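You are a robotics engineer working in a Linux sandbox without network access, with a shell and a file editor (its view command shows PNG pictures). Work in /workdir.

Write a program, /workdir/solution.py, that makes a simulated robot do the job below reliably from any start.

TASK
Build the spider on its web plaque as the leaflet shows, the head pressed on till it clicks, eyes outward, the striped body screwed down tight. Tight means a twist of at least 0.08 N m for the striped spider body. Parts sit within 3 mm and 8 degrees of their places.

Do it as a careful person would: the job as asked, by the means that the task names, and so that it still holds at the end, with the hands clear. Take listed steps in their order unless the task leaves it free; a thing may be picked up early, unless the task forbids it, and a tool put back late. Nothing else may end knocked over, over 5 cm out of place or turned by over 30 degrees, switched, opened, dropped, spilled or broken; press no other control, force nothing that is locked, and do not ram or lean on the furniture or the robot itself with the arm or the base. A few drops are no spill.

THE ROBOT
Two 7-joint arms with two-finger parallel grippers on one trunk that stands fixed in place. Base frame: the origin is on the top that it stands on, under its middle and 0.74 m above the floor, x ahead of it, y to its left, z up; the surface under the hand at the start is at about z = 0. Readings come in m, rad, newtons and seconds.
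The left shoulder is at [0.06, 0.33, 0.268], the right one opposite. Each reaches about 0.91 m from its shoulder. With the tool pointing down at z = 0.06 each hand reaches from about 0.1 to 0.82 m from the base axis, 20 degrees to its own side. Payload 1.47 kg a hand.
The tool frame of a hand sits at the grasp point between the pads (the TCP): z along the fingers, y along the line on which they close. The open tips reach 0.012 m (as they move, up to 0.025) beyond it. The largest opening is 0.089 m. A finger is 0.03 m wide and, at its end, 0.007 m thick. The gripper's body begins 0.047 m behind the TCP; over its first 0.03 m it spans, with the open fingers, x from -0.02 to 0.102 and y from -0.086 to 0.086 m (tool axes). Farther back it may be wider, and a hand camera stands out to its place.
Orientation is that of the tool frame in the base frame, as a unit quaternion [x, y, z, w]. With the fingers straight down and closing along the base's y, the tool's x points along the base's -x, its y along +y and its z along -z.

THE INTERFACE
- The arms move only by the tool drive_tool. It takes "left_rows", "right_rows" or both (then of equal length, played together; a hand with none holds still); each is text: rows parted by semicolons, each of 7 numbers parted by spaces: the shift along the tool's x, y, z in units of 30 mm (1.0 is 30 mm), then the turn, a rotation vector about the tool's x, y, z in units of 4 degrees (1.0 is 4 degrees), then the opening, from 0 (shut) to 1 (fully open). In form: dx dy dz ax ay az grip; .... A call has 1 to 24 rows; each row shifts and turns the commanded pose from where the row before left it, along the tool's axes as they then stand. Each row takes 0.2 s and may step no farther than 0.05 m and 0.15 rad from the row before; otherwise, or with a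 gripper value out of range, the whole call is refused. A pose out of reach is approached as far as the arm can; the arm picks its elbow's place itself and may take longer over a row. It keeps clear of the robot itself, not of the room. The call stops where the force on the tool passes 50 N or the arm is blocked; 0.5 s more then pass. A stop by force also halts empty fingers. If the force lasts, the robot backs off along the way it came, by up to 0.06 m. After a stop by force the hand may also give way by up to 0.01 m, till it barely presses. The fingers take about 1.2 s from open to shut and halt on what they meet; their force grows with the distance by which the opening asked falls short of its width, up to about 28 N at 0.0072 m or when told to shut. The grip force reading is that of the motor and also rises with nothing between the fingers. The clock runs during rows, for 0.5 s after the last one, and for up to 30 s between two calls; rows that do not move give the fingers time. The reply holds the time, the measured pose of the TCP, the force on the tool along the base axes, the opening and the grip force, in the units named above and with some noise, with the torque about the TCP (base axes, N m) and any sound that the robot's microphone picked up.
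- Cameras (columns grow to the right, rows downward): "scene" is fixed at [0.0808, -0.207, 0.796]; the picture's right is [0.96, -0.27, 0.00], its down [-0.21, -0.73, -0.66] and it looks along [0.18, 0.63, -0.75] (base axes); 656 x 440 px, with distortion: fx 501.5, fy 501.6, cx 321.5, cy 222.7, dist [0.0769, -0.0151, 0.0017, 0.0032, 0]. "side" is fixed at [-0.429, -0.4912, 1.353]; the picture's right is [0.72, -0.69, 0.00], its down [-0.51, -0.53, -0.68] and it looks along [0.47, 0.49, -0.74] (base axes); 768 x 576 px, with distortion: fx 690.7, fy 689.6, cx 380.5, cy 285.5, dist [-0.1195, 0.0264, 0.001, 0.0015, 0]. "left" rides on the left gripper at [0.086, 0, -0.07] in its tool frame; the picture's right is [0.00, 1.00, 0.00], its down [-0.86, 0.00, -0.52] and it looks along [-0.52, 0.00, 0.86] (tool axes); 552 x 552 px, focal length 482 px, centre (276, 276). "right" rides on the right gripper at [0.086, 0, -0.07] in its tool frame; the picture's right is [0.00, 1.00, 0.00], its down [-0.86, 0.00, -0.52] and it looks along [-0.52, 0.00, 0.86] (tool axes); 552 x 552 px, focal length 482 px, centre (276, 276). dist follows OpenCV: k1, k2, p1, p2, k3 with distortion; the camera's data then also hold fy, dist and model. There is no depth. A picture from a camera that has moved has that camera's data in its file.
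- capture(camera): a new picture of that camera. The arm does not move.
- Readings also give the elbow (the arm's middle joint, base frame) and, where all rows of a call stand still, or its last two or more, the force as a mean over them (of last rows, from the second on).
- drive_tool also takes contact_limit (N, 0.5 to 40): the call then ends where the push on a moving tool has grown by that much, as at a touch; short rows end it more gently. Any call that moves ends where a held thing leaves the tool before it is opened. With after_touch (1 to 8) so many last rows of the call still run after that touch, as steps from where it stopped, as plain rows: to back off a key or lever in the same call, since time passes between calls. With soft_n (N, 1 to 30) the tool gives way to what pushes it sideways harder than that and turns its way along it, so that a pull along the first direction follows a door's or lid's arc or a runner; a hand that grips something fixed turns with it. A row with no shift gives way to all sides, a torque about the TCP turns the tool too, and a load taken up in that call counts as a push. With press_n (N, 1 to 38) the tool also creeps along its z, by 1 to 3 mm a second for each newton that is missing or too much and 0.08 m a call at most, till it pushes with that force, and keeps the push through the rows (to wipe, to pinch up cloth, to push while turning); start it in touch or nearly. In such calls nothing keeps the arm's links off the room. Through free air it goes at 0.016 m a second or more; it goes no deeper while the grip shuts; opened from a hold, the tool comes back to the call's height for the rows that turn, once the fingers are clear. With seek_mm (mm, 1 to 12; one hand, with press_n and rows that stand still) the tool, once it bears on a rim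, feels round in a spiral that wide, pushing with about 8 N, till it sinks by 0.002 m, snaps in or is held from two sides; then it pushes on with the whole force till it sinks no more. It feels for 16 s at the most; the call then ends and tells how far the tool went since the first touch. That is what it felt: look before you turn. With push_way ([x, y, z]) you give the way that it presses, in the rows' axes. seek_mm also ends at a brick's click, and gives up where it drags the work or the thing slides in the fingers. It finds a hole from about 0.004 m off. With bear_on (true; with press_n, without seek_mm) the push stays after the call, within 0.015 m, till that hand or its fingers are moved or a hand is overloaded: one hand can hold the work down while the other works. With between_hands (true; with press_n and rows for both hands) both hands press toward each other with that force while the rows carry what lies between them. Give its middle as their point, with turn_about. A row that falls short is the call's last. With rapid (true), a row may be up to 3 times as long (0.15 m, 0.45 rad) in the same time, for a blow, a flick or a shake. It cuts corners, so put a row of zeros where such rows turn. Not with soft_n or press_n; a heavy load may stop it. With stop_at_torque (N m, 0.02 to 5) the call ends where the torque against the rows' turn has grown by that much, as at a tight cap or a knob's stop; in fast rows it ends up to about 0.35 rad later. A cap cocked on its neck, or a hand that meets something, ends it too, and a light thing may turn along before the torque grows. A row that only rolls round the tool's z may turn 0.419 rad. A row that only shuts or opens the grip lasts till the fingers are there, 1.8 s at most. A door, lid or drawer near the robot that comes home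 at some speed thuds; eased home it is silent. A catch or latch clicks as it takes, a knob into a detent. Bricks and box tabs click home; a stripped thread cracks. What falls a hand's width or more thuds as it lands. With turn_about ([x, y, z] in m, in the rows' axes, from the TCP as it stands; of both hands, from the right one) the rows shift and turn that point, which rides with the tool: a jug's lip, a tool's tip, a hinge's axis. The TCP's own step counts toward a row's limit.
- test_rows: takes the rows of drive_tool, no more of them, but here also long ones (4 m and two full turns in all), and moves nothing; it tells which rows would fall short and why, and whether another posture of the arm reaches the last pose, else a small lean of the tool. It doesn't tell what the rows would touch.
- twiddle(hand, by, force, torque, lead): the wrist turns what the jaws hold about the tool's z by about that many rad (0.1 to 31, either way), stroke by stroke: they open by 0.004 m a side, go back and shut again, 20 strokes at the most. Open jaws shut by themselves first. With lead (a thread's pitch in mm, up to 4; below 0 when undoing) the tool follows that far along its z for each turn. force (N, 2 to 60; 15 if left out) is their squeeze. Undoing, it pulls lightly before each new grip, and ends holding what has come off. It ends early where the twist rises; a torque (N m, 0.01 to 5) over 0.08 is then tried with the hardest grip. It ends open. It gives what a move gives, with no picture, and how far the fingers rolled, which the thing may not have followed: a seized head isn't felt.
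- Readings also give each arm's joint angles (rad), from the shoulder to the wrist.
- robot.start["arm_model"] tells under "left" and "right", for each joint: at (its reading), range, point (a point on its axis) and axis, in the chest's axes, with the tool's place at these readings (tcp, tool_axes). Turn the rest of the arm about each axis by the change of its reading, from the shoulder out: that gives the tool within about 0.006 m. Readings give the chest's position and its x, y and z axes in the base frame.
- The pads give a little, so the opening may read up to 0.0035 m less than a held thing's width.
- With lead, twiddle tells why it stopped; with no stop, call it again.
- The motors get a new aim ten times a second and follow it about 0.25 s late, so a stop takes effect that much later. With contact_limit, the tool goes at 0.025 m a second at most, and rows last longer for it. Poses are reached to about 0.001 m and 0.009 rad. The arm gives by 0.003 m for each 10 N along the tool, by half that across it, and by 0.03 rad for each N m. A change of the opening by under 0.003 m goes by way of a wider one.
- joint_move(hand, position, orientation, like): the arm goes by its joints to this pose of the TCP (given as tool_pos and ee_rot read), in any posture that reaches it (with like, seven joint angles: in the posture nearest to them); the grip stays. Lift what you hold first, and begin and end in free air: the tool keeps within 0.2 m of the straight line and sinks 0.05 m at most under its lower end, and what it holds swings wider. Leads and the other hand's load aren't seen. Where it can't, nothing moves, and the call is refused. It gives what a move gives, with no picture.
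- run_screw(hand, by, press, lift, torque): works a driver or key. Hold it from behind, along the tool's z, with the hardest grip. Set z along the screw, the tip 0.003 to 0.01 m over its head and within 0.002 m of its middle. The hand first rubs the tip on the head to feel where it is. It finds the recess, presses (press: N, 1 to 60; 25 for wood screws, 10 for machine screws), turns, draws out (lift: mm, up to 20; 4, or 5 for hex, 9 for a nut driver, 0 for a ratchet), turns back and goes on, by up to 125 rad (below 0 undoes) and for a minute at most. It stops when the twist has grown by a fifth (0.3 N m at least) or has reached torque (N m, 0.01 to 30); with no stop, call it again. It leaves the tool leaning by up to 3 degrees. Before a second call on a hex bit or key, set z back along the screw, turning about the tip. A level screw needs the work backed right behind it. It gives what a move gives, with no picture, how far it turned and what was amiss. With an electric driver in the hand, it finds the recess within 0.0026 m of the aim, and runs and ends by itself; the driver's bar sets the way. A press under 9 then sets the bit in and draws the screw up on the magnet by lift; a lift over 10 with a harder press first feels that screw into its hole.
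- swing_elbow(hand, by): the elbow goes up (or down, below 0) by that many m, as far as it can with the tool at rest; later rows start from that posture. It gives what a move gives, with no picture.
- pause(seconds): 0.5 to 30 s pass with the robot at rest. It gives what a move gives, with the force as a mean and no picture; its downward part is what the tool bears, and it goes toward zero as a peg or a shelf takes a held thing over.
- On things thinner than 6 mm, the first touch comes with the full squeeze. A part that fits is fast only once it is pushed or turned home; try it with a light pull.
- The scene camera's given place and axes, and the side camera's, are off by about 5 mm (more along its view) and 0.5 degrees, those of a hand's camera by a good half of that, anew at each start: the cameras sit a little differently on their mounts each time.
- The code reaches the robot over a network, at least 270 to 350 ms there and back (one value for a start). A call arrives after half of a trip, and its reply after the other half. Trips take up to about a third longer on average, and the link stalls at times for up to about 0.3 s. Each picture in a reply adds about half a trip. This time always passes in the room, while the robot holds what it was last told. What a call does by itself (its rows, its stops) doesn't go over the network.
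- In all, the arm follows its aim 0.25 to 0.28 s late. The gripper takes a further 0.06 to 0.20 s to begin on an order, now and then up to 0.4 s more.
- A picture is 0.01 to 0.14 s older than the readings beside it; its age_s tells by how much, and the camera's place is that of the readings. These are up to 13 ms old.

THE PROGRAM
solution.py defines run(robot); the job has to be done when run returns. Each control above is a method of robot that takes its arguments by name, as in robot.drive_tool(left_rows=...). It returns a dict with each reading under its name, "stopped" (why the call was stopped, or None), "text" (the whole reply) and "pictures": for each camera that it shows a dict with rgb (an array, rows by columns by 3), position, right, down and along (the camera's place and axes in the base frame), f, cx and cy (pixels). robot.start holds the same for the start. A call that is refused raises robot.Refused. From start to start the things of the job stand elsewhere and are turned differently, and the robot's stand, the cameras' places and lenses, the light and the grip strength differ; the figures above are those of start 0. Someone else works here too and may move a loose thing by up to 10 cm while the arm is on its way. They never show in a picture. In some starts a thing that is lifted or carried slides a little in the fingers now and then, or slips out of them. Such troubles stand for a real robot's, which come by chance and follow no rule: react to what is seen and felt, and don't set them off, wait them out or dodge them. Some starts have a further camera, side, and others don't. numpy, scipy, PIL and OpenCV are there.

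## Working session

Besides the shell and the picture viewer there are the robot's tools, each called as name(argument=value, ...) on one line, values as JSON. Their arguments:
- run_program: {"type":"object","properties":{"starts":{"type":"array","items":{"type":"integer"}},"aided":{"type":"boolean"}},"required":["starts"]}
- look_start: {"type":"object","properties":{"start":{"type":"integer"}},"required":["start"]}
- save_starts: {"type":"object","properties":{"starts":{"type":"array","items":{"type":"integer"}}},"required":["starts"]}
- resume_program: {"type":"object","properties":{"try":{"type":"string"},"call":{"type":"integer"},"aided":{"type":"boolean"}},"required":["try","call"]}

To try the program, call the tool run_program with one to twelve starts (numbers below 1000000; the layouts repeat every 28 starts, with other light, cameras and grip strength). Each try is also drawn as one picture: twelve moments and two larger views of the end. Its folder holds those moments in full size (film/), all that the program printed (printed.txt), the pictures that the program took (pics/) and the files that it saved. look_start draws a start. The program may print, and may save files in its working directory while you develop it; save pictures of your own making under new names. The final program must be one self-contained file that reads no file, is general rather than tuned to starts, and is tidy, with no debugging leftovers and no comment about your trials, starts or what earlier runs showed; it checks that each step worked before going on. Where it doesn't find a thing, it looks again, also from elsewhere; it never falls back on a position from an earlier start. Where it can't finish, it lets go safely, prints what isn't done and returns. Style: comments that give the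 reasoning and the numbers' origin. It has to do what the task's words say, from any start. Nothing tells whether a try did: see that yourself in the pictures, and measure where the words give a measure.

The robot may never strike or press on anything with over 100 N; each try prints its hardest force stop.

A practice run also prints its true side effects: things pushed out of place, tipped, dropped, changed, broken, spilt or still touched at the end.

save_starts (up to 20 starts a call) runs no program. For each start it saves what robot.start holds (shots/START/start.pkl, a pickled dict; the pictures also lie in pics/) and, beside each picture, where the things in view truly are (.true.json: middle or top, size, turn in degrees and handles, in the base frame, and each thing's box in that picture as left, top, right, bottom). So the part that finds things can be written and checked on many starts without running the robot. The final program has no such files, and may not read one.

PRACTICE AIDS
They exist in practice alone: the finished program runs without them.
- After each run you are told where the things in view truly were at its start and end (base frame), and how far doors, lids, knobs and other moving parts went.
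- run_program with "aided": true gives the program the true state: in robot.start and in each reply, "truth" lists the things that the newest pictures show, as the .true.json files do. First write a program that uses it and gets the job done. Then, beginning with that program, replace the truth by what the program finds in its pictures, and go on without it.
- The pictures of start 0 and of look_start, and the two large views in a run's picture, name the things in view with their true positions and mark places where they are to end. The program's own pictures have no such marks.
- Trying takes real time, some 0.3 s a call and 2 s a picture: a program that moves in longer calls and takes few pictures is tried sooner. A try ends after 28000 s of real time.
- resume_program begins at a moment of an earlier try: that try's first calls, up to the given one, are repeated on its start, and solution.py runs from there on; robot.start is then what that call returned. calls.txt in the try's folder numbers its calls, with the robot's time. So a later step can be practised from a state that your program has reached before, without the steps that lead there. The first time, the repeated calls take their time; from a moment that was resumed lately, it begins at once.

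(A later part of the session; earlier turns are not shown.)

run_program(starts=[56,63,65,67,68,69,70,71,72,74,75,76])

```text
start 56: the program ran to its end; ended at 726 s after 306 calls; force stops 0; side effects: none; picture: runs/029_start56/film.png
truly, at the start (base frame, m): web plaque middle [0.353, 0.33, 0.02], turned -86.0 degrees; long spider leg middle [0.482, 0.325, 0.021], turned -105.0 degrees; long spider leg middle [0.385, 0.577, 0.021], turned 167.0 degrees; long spider leg middle [0.295, 0.582, 0.021], turned -111.0 degrees; short spider leg middle [0.356, 0.052, 0.019], turned 77.0 degrees; short spider leg middle [0.216, 0.235, 0.019], turned 92.0 degrees; short spider leg middle [0.173, 0.352, 0.019], turned -37.0 degrees; short spider leg middle [0.363, 0.158, 0.023], turned 113.0 degrees; spider head middle [0.458, 0.562, 0.014], turned -79.0 degrees; striped spider body middle [0.459, 0.098, 0.021], turned 93.0 degrees; flat skeleton foot middle [0.41, -0.07, 0.006], turned -93.0 degrees; short leg holder middle [0.32, 0.165, 0.007], turned -90.0 degrees; long leg holder middle [0.29, 0.484, 0.007], turned 90.0 degrees; shin bone middle [0.33, -0.07, 0.006], turned -76.0 degrees; spider leaflet middle [0.621, 0.343, 0.133], turned -90.0 degrees; forearm bone middle [0.245, -0.07, 0.006], turned -77.0 degrees
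truly, at the end (base frame, m): web plaque middle [0.35, 0.33, 0.02], turned -88.0 degrees; long spider leg middle [0.312, 0.293, 0.029], turned -136.0 degrees; long spider leg middle [0.309, 0.364, 0.029], turned 140.0 degrees; long spider leg middle [0.397, 0.304, 0.029], turned -28.0 degrees; long spider leg middle [0.395, 0.358, 0.029], turned 32.0 degrees; short spider leg middle [0.368, 0.373, 0.027], turned 68.0 degrees; short spider leg middle [0.342, 0.284, 0.027], turned -100.0 degrees; short spider leg middle [0.339, 0.375, 0.027], turned 104.0 degrees; short spider leg middle [0.37, 0.288, 0.027], turned -65.0 degrees; spider head middle [0.302, 0.328, 0.022], turned -88.0 degrees; striped spider body middle [0.35, 0.33, 0.051], turned 95.0 degrees; long leg holder middle [0.29, 0.484, 0.007], turned 90.0 degrees; short leg holder middle [0.32, 0.165, 0.007], turned -90.0 degrees; spider leaflet middle [0.621, 0.343, 0.133], turned -90.0 degrees; coffin plaque middle [0.34, -0.26, 0.01], turned -90.0 degrees; skeleton leaflet middle [0.609, -0.31, 0.133], turned -90.0 degrees
The spider is built and its body is tight.

start 63: the program ran to its end; ended at 746 s after 315 calls; force stops 0; side effects: none; picture: runs/029_start63/film.png
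truly, at the start (base frame, m): web plaque middle [0.323, 0.299, 0.02], turned -77.0 degrees; long spider leg middle [0.528, 0.562, 0.021], turned 85.0 degrees; long spider leg middle [0.313, 0.502, 0.023], turned 71.0 degrees; long spider leg middle [0.095, 0.483, 0.021], turned 169.0 degrees; long spider leg middle [0.456, 0.306, 0.021], turned 91.0 degrees; short spider leg middle [0.139, 0.224, 0.019], turned 160.0 degrees; short spider leg middle [0.463, 0.453, 0.019], turned 136.0 degrees; short spider leg middle [0.12, 0.052, 0.019], turned 124.0 degrees; short spider leg middle [0.384, 0.024, 0.019], turned 81.0 degrees; spider head middle [0.407, 0.507, 0.014], turned 172.0 degrees; striped spider body middle [0.433, 0.125, 0.021], turned 81.0 degrees; flat skeleton foot middle [0.41, -0.07, 0.006], turned -93.0 degrees; upper arm bone middle [0.41, -0.125, 0.006], turned -97.0 degrees; shin bone middle [0.33, -0.07, 0.006], turned -76.0 degrees; flat skeleton hand middle [0.33, -0.125, 0.006], turned -96.0 degrees; short leg holder middle [0.29, 0.136, 0.007], turned -90.0 degrees
truly, at the end (base frame, m): web plaque middle [0.316, 0.302, 0.02], turned -73.0 degrees; long spider leg middle [0.268, 0.325, 0.029], turned 155.0 degrees; long spider leg middle [0.368, 0.291, 0.029], turned -12.0 degrees; long spider leg middle [0.352, 0.341, 0.029], turned 47.0 degrees; long spider leg middle [0.289, 0.257, 0.029], turned -120.0 degrees; short spider leg middle [0.32, 0.257, 0.027], turned -85.0 degrees; short spider leg middle [0.293, 0.342, 0.027], turned 120.0 degrees; short spider leg middle [0.321, 0.349, 0.027], turned 84.0 degrees; short spider leg middle [0.347, 0.267, 0.027], turned -49.0 degrees; spider head middle [0.27, 0.288, 0.022], turned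 -73.0 degrees; striped spider body middle [0.316, 0.302, 0.051], turned -172.0 degrees; short leg holder middle [0.29, 0.136, 0.007], turned -90.0 degrees; long leg holder middle [0.294, 0.476, 0.007], turned 90.0 degrees; spider leaflet middle [0.622, 0.288, 0.133], turned -90.0 degrees; coffin plaque middle [0.34, -0.26, 0.01], turned -90.0 degrees; shin bone middle [0.33, -0.07, 0.006], turned -76.0 degrees
The spider is built and its body is tight.

start 65: the program ran to its end; ended at 912 s after 379 calls; force stops 0; side effects: none; picture: runs/029_start65/film.png
truly, at the start (base frame, m): web plaque middle [0.326, 0.288, 0.02], turned -89.0 degrees; long spider leg middle [0.47, 0.5, 0.021], turned -71.0 degrees; long spider leg middle [0.317, 0.473, 0.025], turned 65.0 degrees; long spider leg middle [0.159, 0.478, 0.021], turned 156.0 degrees; long spider leg middle [0.151, 0.246, 0.021], turned 48.0 degrees; short spider leg middle [0.318, 0.13, 0.023], turned 90.0 degrees; short spider leg middle [0.156, 0.175, 0.019], turned -132.0 degrees; short spider leg middle [0.476, 0.381, 0.019], turned 73.0 degrees; short spider leg middle [0.181, 0.357, 0.019], turned 60.0 degrees; spider head middle [0.23, 0.576, 0.014], turned -80.0 degrees; striped spider body middle [0.491, 0.028, 0.021], turned 0.0 degrees; flat skeleton foot middle [0.41, -0.07, 0.006], turned -93.0 degrees; long leg holder middle [0.334, 0.465, 0.007], turned 65.0 degrees; upper arm bone middle [0.41, -0.125, 0.006], turned -97.0 degrees; shin bone middle [0.33, -0.07, 0.006], turned -76.0 degrees; flat skeleton hand middle [0.33, -0.125, 0.006], turned -96.0 degrees
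truly, at the end (base frame, m): web plaque middle [0.322, 0.29, 0.02], turned -90.0 degrees; long spider leg middle [0.283, 0.326, 0.029], turned 138.0 degrees; long spider leg middle [0.283, 0.254, 0.029], turned -138.0 degrees; long spider leg middle [0.368, 0.316, 0.029], turned 30.0 degrees; long spider leg middle [0.369, 0.264, 0.029], turned -29.0 degrees; short spider leg middle [0.341, 0.247, 0.027], turned -66.0 degrees; short spider leg middle [0.341, 0.333, 0.027], turned 66.0 degrees; short spider leg middle [0.313, 0.336, 0.027], turned 102.0 degrees; short spider leg middle [0.313, 0.244, 0.027], turned -102.0 degrees; spider head middle [0.274, 0.29, 0.022], turned -90.0 degrees; striped spider body middle [0.322, 0.29, 0.051], turned -12.0 degrees; long leg holder middle [0.333, 0.465, 0.007], turned 65.0 degrees; short leg holder middle [0.29, 0.136, 0.007], turned -90.0 degrees; spider leaflet middle [0.62, 0.302, 0.133], turned -89.0 degrees; coffin plaque middle [0.34, -0.26, 0.01], turned -90.0 degrees; skeleton leaflet middle [0.609, -0.31, 0.133], turned -90.0 degrees
The spider is built and its body is tight.

start 67: the program ran to its end; ended at 762 s after 331 calls; force stops 0; side effects: none; picture: runs/029_start67/film.png
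truly, at the start (base frame, m): web plaque middle [0.393, 0.32, 0.02], turned -84.0 degrees; long spider leg middle [0.192, 0.561, 0.021], turned 60.0 degrees; long spider leg middle [0.413, 0.471, 0.021], turned 46.0 degrees; long spider leg middle [0.164, 0.434, 0.021], turned 87.0 degrees; long spider leg middle [0.272, 0.596, 0.021], turned 27.0 degrees; short spider leg middle [0.176, 0.34, 0.019], turned -179.0 degrees; short spider leg middle [0.213, 0.27, 0.019], turned -64.0 degrees; short spider leg middle [0.243, 0.351, 0.019], turned 161.0 degrees; short spider leg middle [0.485, 0.138, 0.019], turned 171.0 degrees; spider head middle [0.444, 0.183, 0.014], turned 90.0 degrees; striped spider body middle [0.067, 0.225, 0.021], turned -163.0 degrees; long leg holder middle [0.29, 0.484, 0.007], turned 90.0 degrees; flat skeleton foot middle [0.41, -0.07, 0.006], turned -93.0 degrees; spider leaflet middle [0.615, 0.412, 0.133], turned -89.0 degrees; shin bone middle [0.33, -0.07, 0.006], turned -76.0 degrees; upper arm bone middle [0.41, -0.125, 0.006], turned -97.0 degrees
truly, at the end (base frame, m): web plaque middle [0.397, 0.318, 0.02], turned -84.0 degrees; long spider leg middle [0.44, 0.35, 0.029], turned 37.0 degrees; long spider leg middle [0.363, 0.278, 0.029], turned -131.0 degrees; long spider leg middle [0.446, 0.297, 0.029], turned -23.0 degrees; long spider leg middle [0.354, 0.349, 0.029], turned 145.0 degrees; short spider leg middle [0.412, 0.362, 0.027], turned 73.0 degrees; short spider leg middle [0.383, 0.362, 0.027], turned 108.0 degrees; short spider leg middle [0.393, 0.272, 0.027], turned -95.0 degrees; short spider leg middle [0.421, 0.278, 0.027], turned -60.0 degrees; spider head middle [0.35, 0.313, 0.022], turned -84.0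 degrees; striped spider body middle [0.397, 0.318, 0.051], turned -156.0 degrees; spider leaflet middle [0.615, 0.412, 0.133], turned -89.0 degrees; short leg holder middle [0.29, 0.136, 0.007], turned -90.0 degrees; long leg holder middle [0.29, 0.484, 0.007], turned 90.0 degrees; coffin plaque middle [0.34, -0.26, 0.01], turned -90.0 degrees; skeleton leaflet middle [0.609, -0.31, 0.133], turned -90.0 degrees
The spider is built and its body is tight.

start 68: the program ran to its end; ended at 774 s after 331 calls; force stops 0; side effects: none; picture: runs/029_start68/film.png
truly, at the start (base frame, m): web plaque middle [0.269, 0.368, 0.02], turned 16.0 degrees; long spider leg middle [0.103, 0.42, 0.021], turned -160.0 degrees; long spider leg middle [0.081, 0.54, 0.021], turned 123.0 degrees; long spider leg middle [0.282, 0.624, 0.023], turned 97.0 degrees; long spider leg middle [0.334, 0.544, 0.023], turned 105.0 degrees; short spider leg middle [0.358, 0.123, 0.019], turned 167.0 degrees; short spider leg middle [0.237, 0.084, 0.019], turned -118.0 degrees; short spider leg middle [0.407, 0.178, 0.019], turned -105.0 degrees; short spider leg middle [0.429, 0.452, 0.019], turned -75.0 degrees; spider head middle [0.407, 0.522, 0.014], turned 157.0 degrees; striped spider body middle [0.086, 0.227, 0.021], turned -139.0 degrees; flat skeleton foot middle [0.36, -0.02, 0.006], turned -93.0 degrees; long leg holder middle [0.258, 0.558, 0.007], turned 72.0 degrees; upper arm bone middle [0.36, -0.075, 0.006], turned -97.0 degrees; shin bone middle [0.28, -0.02, 0.006], turned -76.0 degrees; flat skeleton hand middle [0.28, -0.075, 0.006], turned -96.0 degrees
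truly, at the end (base frame, m): web plaque middle [0.263, 0.371, 0.02], turned 13.0 degrees; long spider leg middle [0.307, 0.341, 0.029], turned -34.0 degrees; long spider leg middle [0.227, 0.41, 0.029], turned 133.0 degrees; long spider leg middle [0.238, 0.324, 0.029], turned -118.0 degrees; long spider leg middle [0.278, 0.422, 0.029], turned 73.0 degrees; short spider leg middle [0.221, 0.352, 0.027], turned -155.0 degrees; short spider leg middle [0.217, 0.38, 0.027], turned 169.0 degrees; short spider leg middle [0.31, 0.372, 0.027], turned 2.0 degrees; short spider leg middle [0.3, 0.399, 0.027], turned 37.0 degrees; spider head middle [0.274, 0.325, 0.022], turned 14.0 degrees; striped spider body middle [0.263, 0.371, 0.051], turned -72.0 degrees; short leg holder middle [0.24, 0.186, 0.007], turned -90.0 degrees; long leg holder middle [0.258, 0.558, 0.007], turned 72.0 degrees; spider leaflet middle [0.564, 0.359, 0.133], turned -92.0 degrees; coffin plaque middle [0.29, -0.21, 0.01], turned -90.0 degrees; skeleton leaflet middle [0.559, -0.26, 0.133], turned -90.0 degrees
The spider is built and its body is tight.

start 69: the program ran to its end; ended at 713 s after 296 calls; force stops 0; side effects: none; picture: runs/029_start69/film.png
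truly, at the start (base frame, m): web plaque middle [0.327, 0.397, 0.02], turned -96.0 degrees; long spider leg middle [0.292, 0.697, 0.021], turned 11.0 degrees; long spider leg middle [0.221, 0.56, 0.023], turned -115.0 degrees; long spider leg middle [0.463, 0.559, 0.021], turned -22.0 degrees; long spider leg middle [0.131, 0.525, 0.021], turned -42.0 degrees; short spider leg middle [0.185, 0.462, 0.019], turned -17.0 degrees; short spider leg middle [0.237, 0.187, 0.023], turned 151.0 degrees; short spider leg middle [0.172, 0.35, 0.019], turned -96.0 degrees; short spider leg middle [0.417, 0.177, 0.019], turned -98.0 degrees; spider head middle [0.471, 0.639, 0.014], turned 93.0 degrees; striped spider body middle [0.452, 0.25, 0.021], turned 175.0 degrees; flat skeleton foot middle [0.41, 0.03, 0.006], turned -93.0 degrees; upper arm bone middle [0.41, -0.025, 0.006], turned -97.0 degrees; skeleton leaflet middle [0.609, -0.21, 0.133], turned -90.0 degrees; shin bone middle [0.33, 0.03, 0.006], turned -76.0 degrees; flat skeleton hand middle [0.33, -0.025, 0.006], turned -96.0 degrees
truly, at the end (base frame, m): web plaque middle [0.321, 0.394, 0.02], turned -97.0 degrees; long spider leg middle [0.369, 0.415, 0.029], turned 23.0 degrees; long spider leg middle [0.363, 0.363, 0.029], turned -37.0 degrees; long spider leg middle [0.277, 0.364, 0.029], turned -145.0 degrees; long spider leg middle [0.286, 0.435, 0.029], turned 130.0 degrees; short spider leg middle [0.305, 0.351, 0.027], turned -110.0 degrees; short spider leg middle [0.317, 0.441, 0.027], turned 95.0 degrees; short spider leg middle [0.334, 0.35, 0.027], turned -72.0 degrees; short spider leg middle [0.344, 0.434, 0.027], turned 59.0 degrees; spider head middle [0.273, 0.4, 0.022], turned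 -97.0 degrees; striped spider body middle [0.321, 0.394, 0.051], turned -132.0 degrees; short leg holder middle [0.231, 0.225, 0.007], turned -99.0 degrees; long leg holder middle [0.29, 0.584, 0.007], turned 90.0 degrees; spider leaflet middle [0.618, 0.44, 0.133], turned -89.0 degrees; coffin plaque middle [0.34, -0.16, 0.01], turned -90.0 degrees; shin bone middle [0.33, 0.03, 0.006], turned -76.0 degrees
The spider is built and its body is tight.

start 70: the program ran to its end; ended at 736 s after 310 calls; force stops 0; side effects: none; picture: runs/029_start70/film.png
truly, at the start (base frame, m): web plaque middle [0.302, 0.222, 0.02], turned 86.0 degrees; long spider leg middle [0.421, 0.485, 0.021], turned -165.0 degrees; long spider leg middle [0.448, 0.268, 0.021], turned -60.0 degrees; long spider leg middle [0.44, 0.058, 0.021], turned -30.0 degrees; long spider leg middle [0.176, 0.475, 0.021], turned 12.0 degrees; short spider leg middle [0.132, 0.219, 0.019], turned 16.0 degrees; short spider leg middle [0.121, 0.147, 0.019], turned -108.0 degrees; short spider leg middle [0.43, 0.126, 0.019], turned -88.0 degrees; short spider leg middle [0.188, -0.066, 0.019], turned 162.0 degrees; spider head middle [0.444, 0.397, 0.014], turned -173.0 degrees; striped spider body middle [0.49, -0.05, 0.021], turned 5.0 degrees; long leg holder middle [0.29, 0.384, 0.007], turned 90.0 degrees; short leg holder middle [0.29, 0.036, 0.007], turned -90.0 degrees; spider leaflet middle [0.623, 0.258, 0.133], turned -90.0 degrees; flat skeleton foot middle [0.41, -0.17, 0.006], turned -93.0 degrees; shin bone middle [0.33, -0.17, 0.006], turned -76.0 degrees
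truly, at the end (base frame, m): web plaque middle [0.305, 0.22, 0.02], turned 86.0 degrees; long spider leg middle [0.257, 0.197, 0.029], turned -155.0 degrees; long spider leg middle [0.346, 0.252, 0.029], turned 38.0 degrees; long spider leg middle [0.26, 0.25, 0.029], turned 146.0 degrees; long spider leg middle [0.341, 0.182, 0.029], turned -46.0 degrees; short spider leg middle [0.289, 0.264, 0.027], turned 110.0 degrees; short spider leg middle [0.311, 0.174, 0.027], turned -82.0 degrees; short spider leg middle [0.317, 0.265, 0.027], turned 73.0 degrees; short spider leg middle [0.283, 0.179, 0.027], turned -117.0 degrees; spider head middle [0.353, 0.217, 0.022], turned 86.0 degrees; striped spider body middle [0.305, 0.22, 0.051], turned 1.0 degrees; short leg holder middle [0.29, 0.036, 0.007], turned -90.0 degrees; long leg holder middle [0.29, 0.384, 0.007], turned 90.0 degrees; spider leaflet middle [0.623, 0.258, 0.133], turned -90.0 degrees; coffin plaque middle [0.34, -0.36, 0.01], turned -90.0 degrees; flat skeleton hand middle [0.33, -0.225, 0.006], turned -96.0 degrees
The spider is built and its body is tight.

start 71: the program ran to its end; ended at 4050 s after 1591 calls; force stops 0; side effects: none; picture: runs/029_start71/film.png
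truly, at the start (base frame, m): web plaque middle [0.274, 0.263, 0.02], turned -94.0 degrees; long spider leg middle [0.08, 0.157, 0.021], turned -159.0 degrees; long spider leg middle [0.33, 0.491, 0.023], turned 98.0 degrees; long spider leg middle [0.07, 0.418, 0.021], turned -18.0 degrees; long spider leg middle [0.422, 0.492, 0.021], turned 88.0 degrees; short spider leg middle [0.247, -0.012, 0.019], turned 12.0 degrees; short spider leg middle [0.496, 0.037, 0.019], turned -26.0 degrees; short spider leg middle [0.331, -0.032, 0.019], turned -127.0 degrees; short spider leg middle [0.076, 0.221, 0.019], turned -38.0 degrees; spider head middle [0.414, 0.308, 0.014], turned -26.0 degrees; striped spider body middle [0.401, 0.111, 0.021], turned -131.0 degrees; long leg holder middle [0.255, 0.486, 0.007], turned 88.0 degrees; spider leaflet middle [0.565, 0.319, 0.133], turned -91.0 degrees; flat skeleton foot middle [0.36, -0.12, 0.006], turned -93.0 degrees; short leg holder middle [0.24, 0.086, 0.007], turned -90.0 degrees; shin bone middle [0.28, -0.12, 0.006], turned -76.0 degrees
truly, at the end (base frame, m): web plaque middle [0.274, 0.263, 0.02], turned -93.0 degrees; long spider leg middle [0.318, 0.234, 0.029], turned -34.0 degrees; long spider leg middle [0.233, 0.229, 0.029], turned -142.0 degrees; long spider leg middle [0.07, 0.418, 0.021], turned -18.0 degrees; long spider leg middle [0.237, 0.301, 0.029], turned 135.0 degrees; short spider leg middle [0.291, 0.219, 0.027], turned -70.0 degrees; short spider leg middle [0.296, 0.304, 0.027], turned 63.0 degrees; short spider leg middle [0.267, 0.308, 0.027], turned 99.0 degrees; short spider leg middle [0.262, 0.217, 0.027], turned -105.0 degrees; spider head middle [0.227, 0.265, 0.022], turned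 -94.0 degrees; striped spider body middle [0.401, 0.111, 0.021], turned -131.0 degrees; long leg holder middle [0.255, 0.486, 0.007], turned 88.0 degrees; coffin plaque middle [0.29, -0.31, 0.01], turned -90.0 degrees; skeleton leaflet middle [0.559, -0.36, 0.133], turned -90.0 degrees; flat skeleton hand middle [0.28, -0.175, 0.006], turned -96.0 degrees; upper arm bone middle [0.36, -0.175, 0.006], turned -97.0 degrees
Not done: too much went wrong.  Not in place: long leg, body.  The body is not tight.

start 72: the program ran to its end; ended at 678 s after 288 calls; force stops 0; side effects: none; picture: runs/029_start72/film.png
truly, at the start (base frame, m): web plaque middle [0.342, 0.225, 0.02], turned -90.0 degrees; long spider leg middle [0.47, 0.158, 0.021], turned 72.0 degrees; long spider leg middle [0.16, 0.465, 0.021], turned 1.0 degrees; long spider leg middle [0.403, 0.429, 0.021], turned -151.0 degrees; long spider leg middle [0.175, 0.387, 0.023], turned -115.0 degrees; short spider leg middle [0.283, 0.027, 0.021], turned -112.0 degrees; short spider leg middle [0.124, 0.156, 0.019], turned -66.0 degrees; short spider leg middle [0.178, 0.148, 0.019], turned 63.0 degrees; short spider leg middle [0.365, -0.104, 0.019], turned -71.0 degrees; spider head middle [0.385, 0.068, 0.014], turned 156.0 degrees; striped spider body middle [0.461, 0.067, 0.021], turned 90.0 degrees; short leg holder middle [0.264, 0.006, 0.007], turned -108.0 degrees; spider leaflet middle [0.617, 0.226, 0.133], turned -90.0 degrees; long leg holder middle [0.243, 0.381, 0.007], turned 86.0 degrees; flat skeleton foot middle [0.41, -0.17, 0.006], turned -93.0 degrees; shin bone middle [0.33, -0.17, 0.006], turned -76.0 degrees
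truly, at the end (base frame, m): web plaque middle [0.338, 0.225, 0.02], turned -91.0 degrees; long spider leg middle [0.382, 0.198, 0.029], turned -31.0 degrees; long spider leg middle [0.384, 0.251, 0.029], turned 29.0 degrees; long spider leg middle [0.298, 0.191, 0.029], turned -139.0 degrees; long spider leg middle [0.298, 0.261, 0.029], turned 137.0 degrees; short spider leg middle [0.356, 0.183, 0.027], turned -67.0 degrees; short spider leg middle [0.329, 0.271, 0.027], turned 101.0 degrees; short spider leg middle [0.327, 0.18, 0.027], turned -103.0 degrees; short spider leg middle [0.357, 0.268, 0.027], turned 65.0 degrees; spider head middle [0.29, 0.226, 0.022], turned -92.0 degrees; striped spider body middle [0.338, 0.225, 0.051], turned 179.0 degrees; long leg holder middle [0.243, 0.382, 0.007], turned 86.0 degrees; short leg holder middle [0.264, 0.006, 0.007], turned -108.0 degrees; spider leaflet middle [0.617, 0.226, 0.133], turned -90.0 degrees; coffin plaque middle [0.34, -0.36, 0.01], turned -90.0 degrees; flat skeleton hand middle [0.33, -0.225, 0.006], turned -96.0 degrees
The spider is built and its body is tight.

start 74: the program ran to its end; ended at 691 s after 293 calls; force stops 0; side effects: none; picture: runs/029_start74/film.png
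truly, at the start (base frame, m): web plaque middle [0.33, 0.21, 0.02], turned -90.0 degrees; long spider leg middle [0.165, 0.084, 0.021], turned 4.0 degrees; long spider leg middle [0.445, 0.362, 0.021], turned -133.0 degrees; long spider leg middle [0.199, 0.275, 0.021], turned 59.0 degrees; long spider leg middle [0.303, 0.436, 0.023], turned 104.0 degrees; short spider leg middle [0.437, 0.038, 0.019], turned 27.0 degrees; short spider leg middle [0.188, 0.145, 0.019], turned -35.0 degrees; short spider leg middle [0.086, 0.201, 0.019], turned 108.0 degrees; short spider leg middle [0.448, 0.144, 0.019], turned 87.0 degrees; spider head middle [0.478, 0.428, 0.014], turned 137.0 degrees; striped spider body middle [0.361, -0.065, 0.021], turned -35.0 degrees; spider leaflet middle [0.597, 0.165, 0.133], turned -89.0 degrees; long leg holder middle [0.275, 0.379, 0.007], turned 86.0 degrees; short leg holder middle [0.29, 0.036, 0.007], turned -90.0 degrees; flat skeleton foot middle [0.41, -0.17, 0.006], turned -93.0 degrees; shin bone middle [0.33, -0.17, 0.006], turned -76.0 degrees
truly, at the end (base frame, m): web plaque middle [0.325, 0.204, 0.02], turned -92.0 degrees; long spider leg middle [0.37, 0.176, 0.029], turned -32.0 degrees; long spider leg middle [0.286, 0.24, 0.029], turned 136.0 degrees; long spider leg middle [0.285, 0.169, 0.029], turned -139.0 degrees; long spider leg middle [0.371, 0.23, 0.029], turned 29.0 degrees; short spider leg middle [0.316, 0.25, 0.027], turned 103.0 degrees; short spider leg middle [0.314, 0.159, 0.027], turned -102.0 degrees; short spider leg middle [0.345, 0.246, 0.027], turned 64.0 degrees; short spider leg middle [0.343, 0.161, 0.027], turned -68.0 degrees; spider head middle [0.277, 0.205, 0.022], turned -92.0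 degrees; striped spider body middle [0.325, 0.204, 0.051], turned 24.0 degrees; short leg holder middle [0.29, 0.036, 0.007], turned -90.0 degrees; long leg holder middle [0.275, 0.379, 0.007], turned 86.0 degrees; spider leaflet middle [0.597, 0.165, 0.133], turned -89.0 degrees; coffin plaque middle [0.34, -0.36, 0.01], turned -90.0 degrees; flat skeleton hand middle [0.33, -0.225, 0.006], turned -96.0 degrees
The spider is built and its body is tight.

start 75: the program ran to its end; ended at 721 s after 288 calls; force stops 0; side effects: none; picture: runs/029_start75/film.png
truly, at the start (base frame, m): web plaque middle [0.28, 0.46, 0.02], turned -90.0 degrees; long spider leg middle [0.185, 0.596, 0.023], turned 87.0 degrees; long spider leg middle [0.169, 0.739, 0.021], turned 36.0 degrees; long spider leg middle [0.426, 0.693, 0.021], turned 108.0 degrees; long spider leg middle [0.089, 0.592, 0.021], turned 116.0 degrees; short spider leg middle [0.272, 0.232, 0.023], turned 93.0 degrees; short spider leg middle [0.159, 0.259, 0.019], turned 93.0 degrees; short spider leg middle [0.436, 0.365, 0.019], turned -52.0 degrees; short spider leg middle [0.404, 0.474, 0.019], turned 75.0 degrees; spider head middle [0.148, 0.461, 0.014], turned -83.0 degrees; striped spider body middle [0.42, 0.557, 0.021], turned 177.0 degrees; flat skeleton foot middle [0.36, 0.08, 0.006], turned -93.0 degrees; upper arm bone middle [0.36, 0.025, 0.006], turned -97.0 degrees; long leg holder middle [0.24, 0.634, 0.007], turned 90.0 degrees; skeleton leaflet middle [0.559, -0.16, 0.133], turned -90.0 degrees; shin bone middle [0.28, 0.08, 0.006], turned -76.0 degrees
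truly, at the end (base frame, m): web plaque middle [0.284, 0.462, 0.02], turned -90.0 degrees; long spider leg middle [0.245, 0.427, 0.029], turned -138.0 degrees; long spider leg middle [0.331, 0.489, 0.029], turned 30.0 degrees; long spider leg middle [0.245, 0.498, 0.029], turned 138.0 degrees; long spider leg middle [0.33, 0.436, 0.029], turned -30.0 degrees; short spider leg middle [0.303, 0.504, 0.027], turned 65.0 degrees; short spider leg middle [0.275, 0.507, 0.027], turned 102.0 degrees; short spider leg middle [0.303, 0.42, 0.027], turned -66.0 degrees; short spider leg middle [0.274, 0.417, 0.027], turned -102.0 degrees; spider head middle [0.236, 0.462, 0.022], turned -91.0 degrees; striped spider body middle [0.284, 0.462, 0.051], turned 178.0 degrees; short leg holder middle [0.314, 0.271, 0.007], turned -68.0 degrees; long leg holder middle [0.24, 0.634, 0.007], turned 90.0 degrees; spider leaflet middle [0.574, 0.427, 0.133], turned -91.0 degrees; skeleton leaflet middle [0.559, -0.16, 0.133], turned -90.0 degrees; coffin plaque middle [0.29, -0.11, 0.01], turned -90.0 degrees
The spider is built and its body is tight.

start 76: the program ran to its end; ended at 809 s after 358 calls; force stops 0; side effects: none; picture: runs/029_start76/film.png
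truly, at the start (base frame, m): web plaque middle [0.33, 0.21, 0.02], turned -90.0 degrees; long spider leg middle [0.241, 0.471, 0.021], turned 7.0 degrees; long spider leg middle [0.438, 0.396, 0.021], turned 159.0 degrees; long spider leg middle [0.139, 0.423, 0.021], turned -174.0 degrees; long spider leg middle [0.18, 0.29, 0.021], turned -150.0 degrees; short spider leg middle [0.474, 0.195, 0.019], turned 94.0 degrees; short spider leg middle [0.143, 0.066, 0.019], turned 178.0 degrees; short spider leg middle [0.334, -0.039, 0.019], turned -21.0 degrees; short spider leg middle [0.419, 0.068, 0.019], turned 151.0 degrees; spider head middle [0.353, 0.482, 0.014], turned 68.0 degrees; striped spider body middle [0.457, -0.018, 0.021], turned 109.0 degrees; long leg holder middle [0.29, 0.384, 0.007], turned 90.0 degrees; spider leaflet middle [0.609, 0.24, 0.133], turned -90.0 degrees; short leg holder middle [0.29, 0.036, 0.007], turned -90.0 degrees; flat skeleton foot middle [0.41, -0.17, 0.006], turned -93.0 degrees; shin bone middle [0.33, -0.17, 0.006], turned -76.0 degrees
truly, at the end (base frame, m): web plaque middle [0.326, 0.208, 0.02], turned -86.0 degrees; long spider leg middle [0.284, 0.241, 0.029], turned 142.0 degrees; long spider leg middle [0.29, 0.17, 0.029], turned -134.0 degrees; long spider leg middle [0.371, 0.237, 0.029], turned 34.0 degrees; long spider leg middle [0.374, 0.184, 0.029], turned -27.0 degrees; short spider leg middle [0.32, 0.162, 0.027], turned -98.0 degrees; short spider leg middle [0.343, 0.252, 0.027], turned 70.0 degrees; short spider leg middle [0.313, 0.253, 0.027], turned 107.0 degrees; short spider leg middle [0.348, 0.166, 0.027], turned -62.0 degrees; spider head middle [0.278, 0.204, 0.022], turned -87.0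 degrees; striped spider body middle [0.326, 0.208, 0.051], turned 113.0 degrees; long leg holder middle [0.29, 0.384, 0.007], turned 90.0 degrees; short leg holder middle [0.29, 0.036, 0.007], turned -90.0 degrees; spider leaflet middle [0.609, 0.24, 0.133], turned -90.0 degrees; coffin plaque middle [0.34, -0.36, 0.01], turned -90.0 degrees; flat skeleton hand middle [0.33, -0.225, 0.006], turned -96.0 degrees
The spider is built and its body is tight.
```

```bash
cd /workdir; for r in runs/029_*; do echo "== $r"; grep -E "SETBACK|SLIPPED|refused|no route|other posture|set down| short \[|anyhow|straightened|sought|locate False" $r/log.txt | sed 's/  */ /g' | cut -c1-130 | head -14; done; grep -h "lowered" runs/029*/log.txt | awk '{print int($3)}' | sort -n | uniq -c | tr '\n' ';'
```

```text
== runs/029_start56
 279 [16] fetch short [216.1 212.3 0.7 -0.4 0.9 92.4] cost [2.348 7.139] slant 14.34 grasp [ 31.1 0. 48.4 0. 180. 0. ] q [ 0.41 -0
 299 SLIPPED short [0.344 0.276 0.158]
 339 anyhow [348.3 307.3 8.3 0.3 0.6 -99.9] 0.617 0.761
 367 [22] fetch short [348.3 307.3 8.3 0.3 0.6 -99.9] cost [0.177 4.976] slant 0.617 grasp [ 31.1 0. 48.4 0. 180. 0. ] q [ 0.143 -
 380 [23] hold short [ 0.491 -0.117 0.5 0.804 -0.952 -0.794] 0.948 0.013
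 390 lined up short [ 0.4 -0.4 -14.3 0.3 0. 0.3]
 443 [29] fetch short [370.7 135.5 0.7 -0.8 0.6 113.3] cost [0.061 4.191] slant 0.849 grasp [ 31.1 0. 48.4 0. 180. 0. ] q [ 0.506 
 464 [30] hold short [ 0.433 -0.092 -2.229 0.312 -0.988 0.142] 0.952 0.013
 473 lined up short [ -0.2 0.1 -15.3 -0. 0.1 -0.1]
 524 [36] fetch short [154.8 366.3 0.8 0.2 0.9 -37. ] cost [5.13 8.28] slant 30.9 grasp [ 39.4 0. 42.4 -0. -150. -0. ] q [ 0.047 -
 553 [37] hold short [ 0.543 -0.057 -0.545 0.535 -0.288 -0.27 ] 0.941 0.013
 561 lined up short [ 6.8 -0.4 -12.3 0.4 -0.2 0.1]
 617 [43] fetch short [350.7 30.5 0.3 -0.7 -0. 77.1] cost [0.08 4.292] slant 0.624 grasp [ 31.1 0. 48.4 0. 180. 0. ] q [ 0.436 -0.
 632 [44] hold short [-0.771 -0.024 -3.412 -0.093 -3.061 0.097] 0.958 0.013
== runs/029_start63
 260 [14] fetch short [159.8 216. 0.2 -0.3 -0.2 160.3] cost [4.564 7.438] slant 20.405 grasp [ 26.1 0. 49.6 0. 165. 0. ] q [ 0.85 
 279 [15] hold short [ 2.608 0.16 -5.187 0.44 -1.404 0.61 ] 0.973 0.013
 287 lined up short [ -3.3 0. -14.4 -0.2 -0.1 0.2]
 363 [21] fetch short [380.5 1.5 0.6 -0.4 0.7 81.6] cost [0.081 4.465] slant 0.747 grasp [ 31.1 0. 48.4 0. 180. 0. ] q [ 0.545 0.0
 389 [22] hold short [ 0.925 0.066 -0.715 -0.612 -0.369 0.171] 0.936 0.013
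 397 lined up short [ -0.2 0.2 -14.4 -0. 0.2 0.3]
 447 [28] fetch short [478.7 436.3 0.7 -0.9 0.6 135.9] cost [0.782 7.06 ] slant 0.865 grasp [ 31.1 0. 48.4 0. 180. 0. ] q [-0.044 
 464 [29] hold short [ 2.105 0.125 -2.31 -0.474 -1.889 0.168] 0.921 0.013
 474 lined up short [ -0.4 -0.3 -15.4 0.1 -0.1 0. ]
 537 [35] fetch short [132.8 32.5 0.3 -0.1 0.6 124.3] cost [11.91 11.91] slant 27.352 grasp [ 31.1 0. 48.4 0. 180. 0. ] q [ 0.974 
 556 [36] hold short [ 0.288 -0.07 2.143 0.137 -1.198 0.443] 0.965 0.013
 563 set down short [ 449. 501.8 0. 0. -0. -175.7] [-0.1 0. 0.6 -0.3 -0.1 -0.1] [-0.1 0.1 0.6]
 603 [38] fetch short [ 451. 502.8 0.2 0.4 0.4 -175.7] cost [0.339 5.629] slant 0.361 grasp [ 31.1 0. 48.4 0. 180. 0. ] q [ 0.075 
 622 [39] hold short [ 0.463 0.025 -4.314 0.099 -3.158 0.106] 0.95 0.013
== runs/029_start65
 221 set down head [425. 155. 0. 0. 0. 69.4] [-0. 0.3 -1.1 0.1 -0.3 -0. ] [-0.8 0.2 1.2]
 370 [20] fetch short [169.8 337. 0.8 -0.3 0.9 60.5] cost [4.207 7.584] slant 21.21 grasp [ 35.6 0. 46. -0. -165. -0. ] q [ 0.257 
 400 [21] hold short [0.734 0.121 0.119 0.423 2.143 0.313] 0.865 0.013
 409 lined up short [ 3.5 0.2 -15.5 0. -0. -0. ]
 424 sought 2.185 [0.6 0.8 0.3]
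 483 [27] fetch short [315.8 106.4 1.1 -0.9 1.1 90.4] cost [0.1 4.573] slant 1.318 grasp [ 31.1 0. 48.4 0. 180. 0. ] q [ 0.698 -0.
 507 [28] hold short [ 1.132 0.232 -2.143 -0.38 0.246 0.302] 0.944 0.013
 515 lined up short [ -0.5 -0.1 -15.3 0.1 -0.2 0.3]
 575 [34] fetch short [468.9 358.8 0.7 -0.8 0.5 72.8] cost [0.621 7.062] slant 0.89 grasp [ 31.1 0. 48.4 0. 180. 0. ] q [ 0.051 0.
 582 SLIPPED short [0.477 0.389 0.098]
 637 [37] fetch short [468.4 359.7 0.5 -0.1 0.7 73. ] cost [0.626 7.045] slant 0.646 grasp [ 31.1 0. 48.4 0. 180. 0. ] q [-0.073 0
 652 [38] hold short [ 0.269 0.291 0.065 -0.225 -0.762 0.127] 0.899 0.013
 661 lined up short [ 0.5 -0.4 -15.4 0.2 -0.2 -0.1]
 673 sought -0.311 [-0.4 0.9 1. ]
== runs/029_start67
 158 SETBACK it is not where it was
 348 [19] fetch short [265.6 343.3 0.3 -0.5 0.4 161.3] cost [2.565 5.762] slant 14.626 grasp [ 26.1 0. 49.6 0. 165. 0. ] q [-0.024
 366 [20] hold short [ 1.062 -0.199 -0.898 -0.331 0.421 -0.256] 0.944 0.013
 375 lined up short [ -4.1 0.2 -14. 0.2 0.1 0.3]
 422 [26] fetch short [508.8 134.4 0.9 -1.5 0.4 171.4] cost [0.889 4.006] slant 1.02 grasp [ 31.1 0. 48.4 0. 180. 0. ] q [ 0.148 0
 438 [27] hold short [ 0.764 -0.125 -0.556 0.01 -0.712 0.049] 0.964 0.013
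 448 lined up short [ -0.4 -0.5 -15.7 -0.1 0.3 -0. ]
 497 [33] fetch short [203.8 290.4 0.5 0.2 0.7 -63.9] cost [2.218 6.392] slant 14.209 grasp [ 31.1 0. 48.4 0. 180. 0. ] q [-0.227 
 521 [34] hold short [ 1.818 -0.153 -1.328 -1.734 -1.24 0.972] 0.939 0.013
 531 lined up short [ 0.8 0.9 -15. -0. 0.3 -0. ]
 543 sought -1.188 [-1. -0.7 0.5]
 578 [40] fetch short [ 199.6 340.2 0.3 0.5 0.4 -178.8] cost [5.191 7.901] slant 29.677 grasp [ 20.9 0. 49.4 0. 150. 0. ] q [-0.03
 595 [41] hold short [ 1.214 -0.15 -0.4 0.059 1.267 -0.109] 0.905 0.013
 604 lined up short [ -8.7 -0.1 -13.3 0.1 0.1 -0. ]
== runs/029_start68
 291 [15] fetch short [ 411.2 200.1 0.7 0.8 0.4 -104.6] cost [0.821 6.19 ] slant 0.776 grasp [ 31.1 0. 48.4 0. 180. 0. ] q [ 0.098
 310 [16] hold short [ 1.478 -0.013 -1.207 -0.176 -0.58 -0.264] 0.944 0.013
 319 lined up short [ -1. 0.3 -15.8 -0.2 -0.3 -0.3]
 360 [22] fetch short [422.3 473.4 0.2 0.2 0.1 -75.1] cost [0.494 6.106] slant 0.209 grasp [ 31.1 0. 48.4 0. 180. 0. ] q [-0.546 -
 386 [23] hold short [ 1.704 0.063 -1.106 -0.126 -0.836 0.04 ] 0.897 0.013
 394 lined up short [ 0.3 -0. -15.7 0. -0.2 -0. ]
 450 [29] fetch short [378.6 117. 0. 0.3 -0.1 166.3] cost [3.41 8.061] slant 15.199 grasp [ 26.1 0. 49.6 0. 165. 0. ] q [0.215 0.0
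 466 [30] hold short [ 1.573 -0.007 -2.747 0.239 -0.805 0.005] 0.949 0.013
 475 lined up short [ -3.2 0.3 -15.3 -0.4 0.1 0.2]
 488 sought 0.652 [-0.9 -1.1 0.4]
 531 [36] fetch short [ 246.3 104. 0.4 0.4 0.5 -117.8] cost [3.331 8.012] slant 14.494 grasp [ 26.1 0. 49.6 0. 165. 0. ] q [ 0.417
 551 [37] hold short [ 0.862 -0.076 -4.515 0.245 -0.85 -0.086] 0.885 0.013
 561 lined up short [ -3.1 0. -13.4 -0.2 -0.2 -0.1]
 574 sought 0.485 [ 0.1 -1.2 1.2]
== runs/029_start69
 314 [15] fetch short [163. 469.2 0.8 0. 0.9 -17.3] cost [2.777 9.189] slant 14.164 grasp [ 31.1 0. 48.4 0. 180. 0. ] q [-0.833 -0
 331 [16] hold short [ 1.197 0.003 -1.359 -1.072 0.112 0.756] 0.93 0.013
 341 lined up short [ -0.3 0.3 -14.6 0.2 -0.1 -0.4]
 379 [22] fetch short [173.8 372.2 0.7 0.5 0.7 -95.5] cost [ 9.596 12.321] slant 32.21 grasp [ 8.8 0. 42.4 0. 150. 0. ] q [-0.353 
 394 [23] hold short [ 3.156 0.056 -0.965 0.439 -1.252 0.635] 0.787 0.013
 401 lined up short [ -7.5 -0.3 -13.6 0.2 -0. -0.3]
 436 sought 0.45 [1.4 0.3 0.3]
 490 [29] fetch short [253.9 175.1 0.2 -0.3 0.4 151.4] cost [1.257 6.32 ] slant 0.377 grasp [ 17.1 0. 48.4 0. 180. 0. ] q [ 0.326 
 508 [30] hold short [-0.584 -0.02 2.476 0.468 0.957 -0.442] 0.904 0.013
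 517 lined up short [ -0.5 -0.2 -15.8 -0.1 -0.1 -0.3]
 530 sought -1.453 [ 0. -0.1 1.2]
 576 [36] fetch short [418.5 200.1 0.8 0.9 0.5 -97.5] cost [0.064 4.319] slant 0.905 grasp [ 31.1 0. 48.4 0. 180. 0. ] q [ 0.182 -
 603 [37] hold short [ 1.508 -0.022 -1.023 0.586 -0.623 -0.217] 0.848 0.013
 611 lined up short [ -0.4 0.2 -14.9 -0.2 0.1 0. ]
== runs/029_start70
 292 [17] fetch short [427.8 148.4 0.6 0.3 0.8 -87.9] cost [0.491 6.169] slant 0.768 grasp [ 31.1 0. 48.4 0. 180. 0. ] q [ 0.449 0
 322 [18] hold short [ 0.26 0.198 0.015 1.221 -1.353 -0.572] 0.914 0.013
 332 lined up short [ 0. 0.1 -15.1 -0.1 0. 0.1]
 398 [24] fetch short [109.1 211.6 0.8 0.2 0.9 16.1] cost [9.157 9.157] slant 30.898 grasp [ 39.4 0. 42.4 -0. -150. -0. ] q [ 0.26
 407 SETBACK it cannot be brought to its place when held so
 416 [25] hold short [-0.006 0.126 -0.408 -0.673 -0.251 -0.498] 0.934 0.013
 423 set down short [393.1 -42.2 0. -0. 0. 45.4] [ 0.1 0.5 -0.8 -0.1 -0.1 0.1] [ 0.3 -0.2 1.1]
 473 [27] fetch short [392.1 -42.2 0.6 0.1 0.7 45.4] cost [1.323 6.591] slant 0.705 grasp [ 31.1 0. 48.4 0. 180. 0. ] q [ 0.672 0.
 487 [28] hold short [ 0.555 0.167 -0.479 -0.922 0.072 -0.293] 0.851 0.013
 497 lined up short [ 0.9 -0.2 -15.6 -0.3 -0.3 0.2]
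 557 [34] fetch short [ 127.2 168.7 0.7 0.6 0.8 -108.9] cost [2.215 6.833] slant 14.296 grasp [ 31.1 0. 48.4 0. 180. 0. ] q [ 0.94
 576 [35] hold short [ 0.949 0.207 -0.701 -0.77 -0.438 -0.064] 0.949 0.013
 586 lined up short [ -0.5 0.4 -14.7 0.1 0.3 0.1]
 644 [41] fetch short [209.6 -72.7 0.9 -1.4 0.6 162.3] cost [0.472 6.394] slant 1.076 grasp [ 31.1 0. 48.4 0. 180. 0. ] q [ 0.871 
== runs/029_start71
 364 [21] fetch short [ 57.6 234.2 1. 0.6 1. -37.9] cost [5.025 8.152] slant 31.113 grasp [ 39.4 0. 42.4 -0. -150. -0. ] q [ 1.054
 380 refused [ 1.063 -0.634 -0.063 2.964 0.143 1.326 -2.854] [ 1. -0.59 -0.02 2.8 -0.12 1.37 -0.23] [0.026] rows: [ 0.445 -0.683 0
 397 other posture [ 0.445 -0.682 0.532 2.806 0.147 1.368 -0.524] [ 1. -0.59 -0.02 2.8 -0.12 1.37 -0.23]
 402 refused [ 0.45 -0.756 0.473 2.704 0.112 1.541 -0.555] [ 0.91 -0.33 0.02 2.79 -0.46 1.07 2.53] [0.014] rows: [-0.265 -1.012 1.
 421 [22] hold short [ 0.276 0.205 0.666 -0.296 -0.731 0.2 ] 0.893 0.013
 429 lined up short [ 6.9 -0. -12.6 0.2 0.1 -0.2]
 497 [28] fetch short [225.1 -16.8 0.7 -0.3 0.8 11.4] cost [0.611 6.018] slant 0.87 grasp [ 31.1 0. 48.4 0. 180. 0. ] q [ 0.494 -0
 523 [29] hold short [ 0.579 0.211 -0.802 -0.272 -0.522 0.116] 0.979 0.013
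 531 lined up short [ 0. -0.4 -14.7 -0.1 -0. -0. ]
 584 [35] fetch short [ 344.6 -14.4 0.6 0.7 0.7 -126.9] cost [3.301 6.241] slant 14.268 grasp [ 26.1 0. 49.6 0. 165. 0. ] q [0.686
 602 [36] hold short [ 0.807 0.066 -1.272 -0.262 0.127 -0.859] 0.92 0.013
 611 lined up short [ -3.4 -0.1 -15.1 -0.2 -0.2 0.5]
 668 [42] fetch short [476.4 46.8 0.5 0.4 0.5 -26.2] cost [0.773 6.404] slant 0.636 grasp [ 31.1 0. 48.4 0. 180. 0. ] q [ 0.009 0.
 689 [43] hold short [ 0.654 0.189 -0.496 0.824 -1.17 -0.152] 0.924 0.013
== runs/029_start72
 279 [16] fetch short [167.7 128. 0.3 0.1 0.5 62.7] cost [2.236 6.464] slant 14.361 grasp [ 31.1 0. 48.4 0. 180. 0. ] q [ 0.773 -0
 306 [17] hold short [ 0.737 -0.038 -0.171 -0.098 1.295 -0.223] 0.897 0.013
 314 lined up short [ -0.2 -0.7 -15.2 0.3 0.1 -0. ]
 376 [23] fetch short [ 290.7 46.7 0.3 -4.3 -2.4 -111.7] cost [0.353 4.129] slant 4.168 grasp [ 31.1 0. 48.4 0. 180. 0. ] q [ 0.86
 391 [24] hold short [ 1.662 0.013 -0.627 -0.754 0.199 0.315] 0.953 0.013
 401 lined up short [ -0.4 0.5 -14.8 0.3 -0.2 -0.2]
 465 [30] fetch short [114. 177.3 0.4 0.2 0.5 -65.4] cost [3.16 5.838] slant 15.5 grasp [ 35.6 0. 46. -0. -165. -0. ] q [ 0.522 -0
 492 [31] hold short [ 0.171 -0.126 -0.357 -0.391 -0.825 0.122] 0.817 0.013
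 501 lined up short [ 4.2 -0.5 -13.9 0.1 -0.2 0.3]
 563 [37] fetch short [357.8 -82.1 0.5 0.6 0.3 -71. ] cost [0.07 4.421] slant 0.634 grasp [ 31.1 0. 48.4 0. 180. 0. ] q [ 1.29 0.4
 587 [38] hold short [-0.054 -0.115 -0.323 0.602 -1.619 -0.053] 0.925 0.013
 596 lined up short [ 0.8 -0. -14.9 -0.5 -0.1 -0.1]
 861 sought -1.492 [0.3 0.2 0.6]
== runs/029_start74
 254 [14] fetch short [169. 158. 0.5 0.4 0.5 -34.5] cost [1.565 5.804] slant 0.61 grasp [ 31.1 0. 48.4 -180. 0. 0. ] q [ 0.749 -0.
 274 [15] hold short [-0.714 0.127 0.148 0.147 -1.009 0.258] 0.799 0.013
 283 lined up short [ 0.1 -1.1 -14.8 -0.1 0.1 -0.1]
 341 [21] fetch short [446.5 120.6 0.5 -0.5 0.3 87.4] cost [0.088 4.014] slant 0.544 grasp [ 31.1 0. 48.4 0. 180. 0. ] q [ 0.576 0
 363 [22] hold short [ 0.941 -0.173 -0.717 -0.281 -0.494 0.311] 0.959 0.013
 372 lined up short [ 0.5 -0.4 -15. -0.1 0. -0.1]
 432 [28] fetch short [416.1 27.4 0.5 -0.3 0.5 27. ] cost [0.456 6.343] slant 0.57 grasp [ 31.1 0. 48.4 0. 180. 0. ] q [ 0.557 0.2
 448 [29] hold short [ 0.124 -0.221 0.126 0.047 -1.071 0.406] 0.875 0.013
 457 lined up short [ 1.4 0.3 -14.7 0.5 0.1 0.1]
 513 [35] fetch short [ 92.2 178.3 0.3 -0.2 0.4 107.6] cost [5.049 7.969] slant 29.712 grasp [ 20.9 0. 49.4 0. 150. 0. ] q [ 0.791
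 532 [36] hold short [ 2.239 0.069 -0.898 0.194 1.008 0.957] 0.943 0.013
 542 lined up short [ -8. -0.2 -12.9 0. -0. -0. ]
 649 sought 6.08 [ 0.3 -0.2 0.6]
 654 SETBACK it does not go home
== runs/029_start75
 358 [19] fetch short [397.1 451.6 0.9 -0.9 0.8 74.8] cost [2.201 5.33 ] slant 1.093 grasp [ 17.1 0. 48.4 0. 180. 0. ] q [ 0.075 -
 382 [20] hold short [ 1.544 -0.007 -1.486 0.982 -0.192 0.421] 0.91 0.013
 389 lined up short [ 0.1 0.2 -15. 0. -0.2 0.1]
 403 sought -1.431 [0.8 0.8 0.7]
 457 [26] fetch short [421.2 382.2 0.4 0. 0.5 -51.5] cost [0.569 6.711] slant 0.437 grasp [ 31.1 0. 48.4 0. 180. 0. ] q [-0.073 -0
 472 [27] hold short [ 0.936 -0.052 -1.517 0.169 0.476 -0.045] 0.859 0.013
 482 lined up short [ -0.4 0. -15.2 0.4 0.2 -0. ]
 528 [33] fetch short [159.3 235.4 0.6 -0.5 0.7 93.1] cost [5.772 7.858] slant 29.253 grasp [ 20.9 0. 49.4 0. 150. 0. ] q [ 0.737 
 545 [34] hold short [ 3.09 -0.193 -0.739 -1.589 -0.671 -0.911] 0.927 0.013
 552 lined up short [ -7.5 0.1 -13.6 0.1 -0.1 -0. ]
 607 [40] fetch short [270.2 210.2 0.6 -0.4 0.8 93.1] cost [0.235 4.584] slant 0.764 grasp [ 31.1 0. 48.4 0. 180. 0. ] q [ 0.426 -
 625 [41] hold short [ 0.956 -0.066 -1.338 -0.246 -0.23 0.128] 0.852 0.013
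 634 lined up short [ 0.1 -0.5 -14.7 -0.3 0.1 0.1]
 650 sought 1.02 [0.1 0.3 0.5]
== runs/029_start76
 210 set down head [ 245. -70. 0. 0. 0. -172.] [-0.2 -0.4 0.6 0.1 0.1 0. ] [ 0. -0.6 1. ]
 340 [19] fetch short [474. 172.5 0.4 -0.5 0.2 93.7] cost [0.056 4.303] slant 0.478 grasp [ 31.1 0. 48.4 0. 180. 0. ] q [ 0.461 0.
 353 SLIPPED short [0.391 0.167 0.143]
 404 [22] fetch short [456.4 159.4 0.8 -0.8 0.7 121.8] cost [0.077 4.325] slant 0.9 grasp [ 31.1 0. 48.4 0. 180. 0. ] q [ 0.372 -0
 424 [23] hold short [ 1.389 0.27 -1.307 -0.525 -1.651 -0.063] 0.912 0.013
 433 lined up short [ 0.7 0.6 -14.7 -0.2 0.3 -0.3]
 482 [29] fetch short [438.5 57. 0.7 -1. 0.6 151.1] cost [0.073 4.03 ] slant 0.842 grasp [ 31.1 0. 48.4 0. 180. 0. ] q [0.578 0.07
 504 [30] hold short [-0.027 0.296 -0.211 -0.136 -0.428 0.017] 0.867 0.013
 513 lined up short [ -0. -0.3 -14.4 -0. -0. 0.2]
 573 [36] fetch short [311.4 -29.9 0.7 -0.1 0.9 -21.3] cost [0.445 6.282] slant 0.848 grasp [ 31.1 0. 48.4 0. 180. 0. ] q [ 0.878 
 589 [37] hold short [ 0.243 0.358 0.11 -1.114 -0.734 0.326] 0.907 0.013
 598 lined up short [ 0.1 0.4 -15.4 -0.1 0.3 0. ]
 647 [43] fetch short [164.7 65.9 0. -0. -0.1 178.2] cost [0.07 4.606] slant 0.046 grasp [ 31.1 0. 48.4 0. 180. 0. ] q [ 1.208 -0.
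 670 [44] hold short [ 0.165 0.271 -0.642 -0.17 -0.874 -0.108] 0.921 0.013
      8 -1;     62 0;      4 1;      2 2;     13 4;      6 5;      5 6;      1 7;      6 9;      6 10;      1 11;      2 12;      2 13;      1 15;
```

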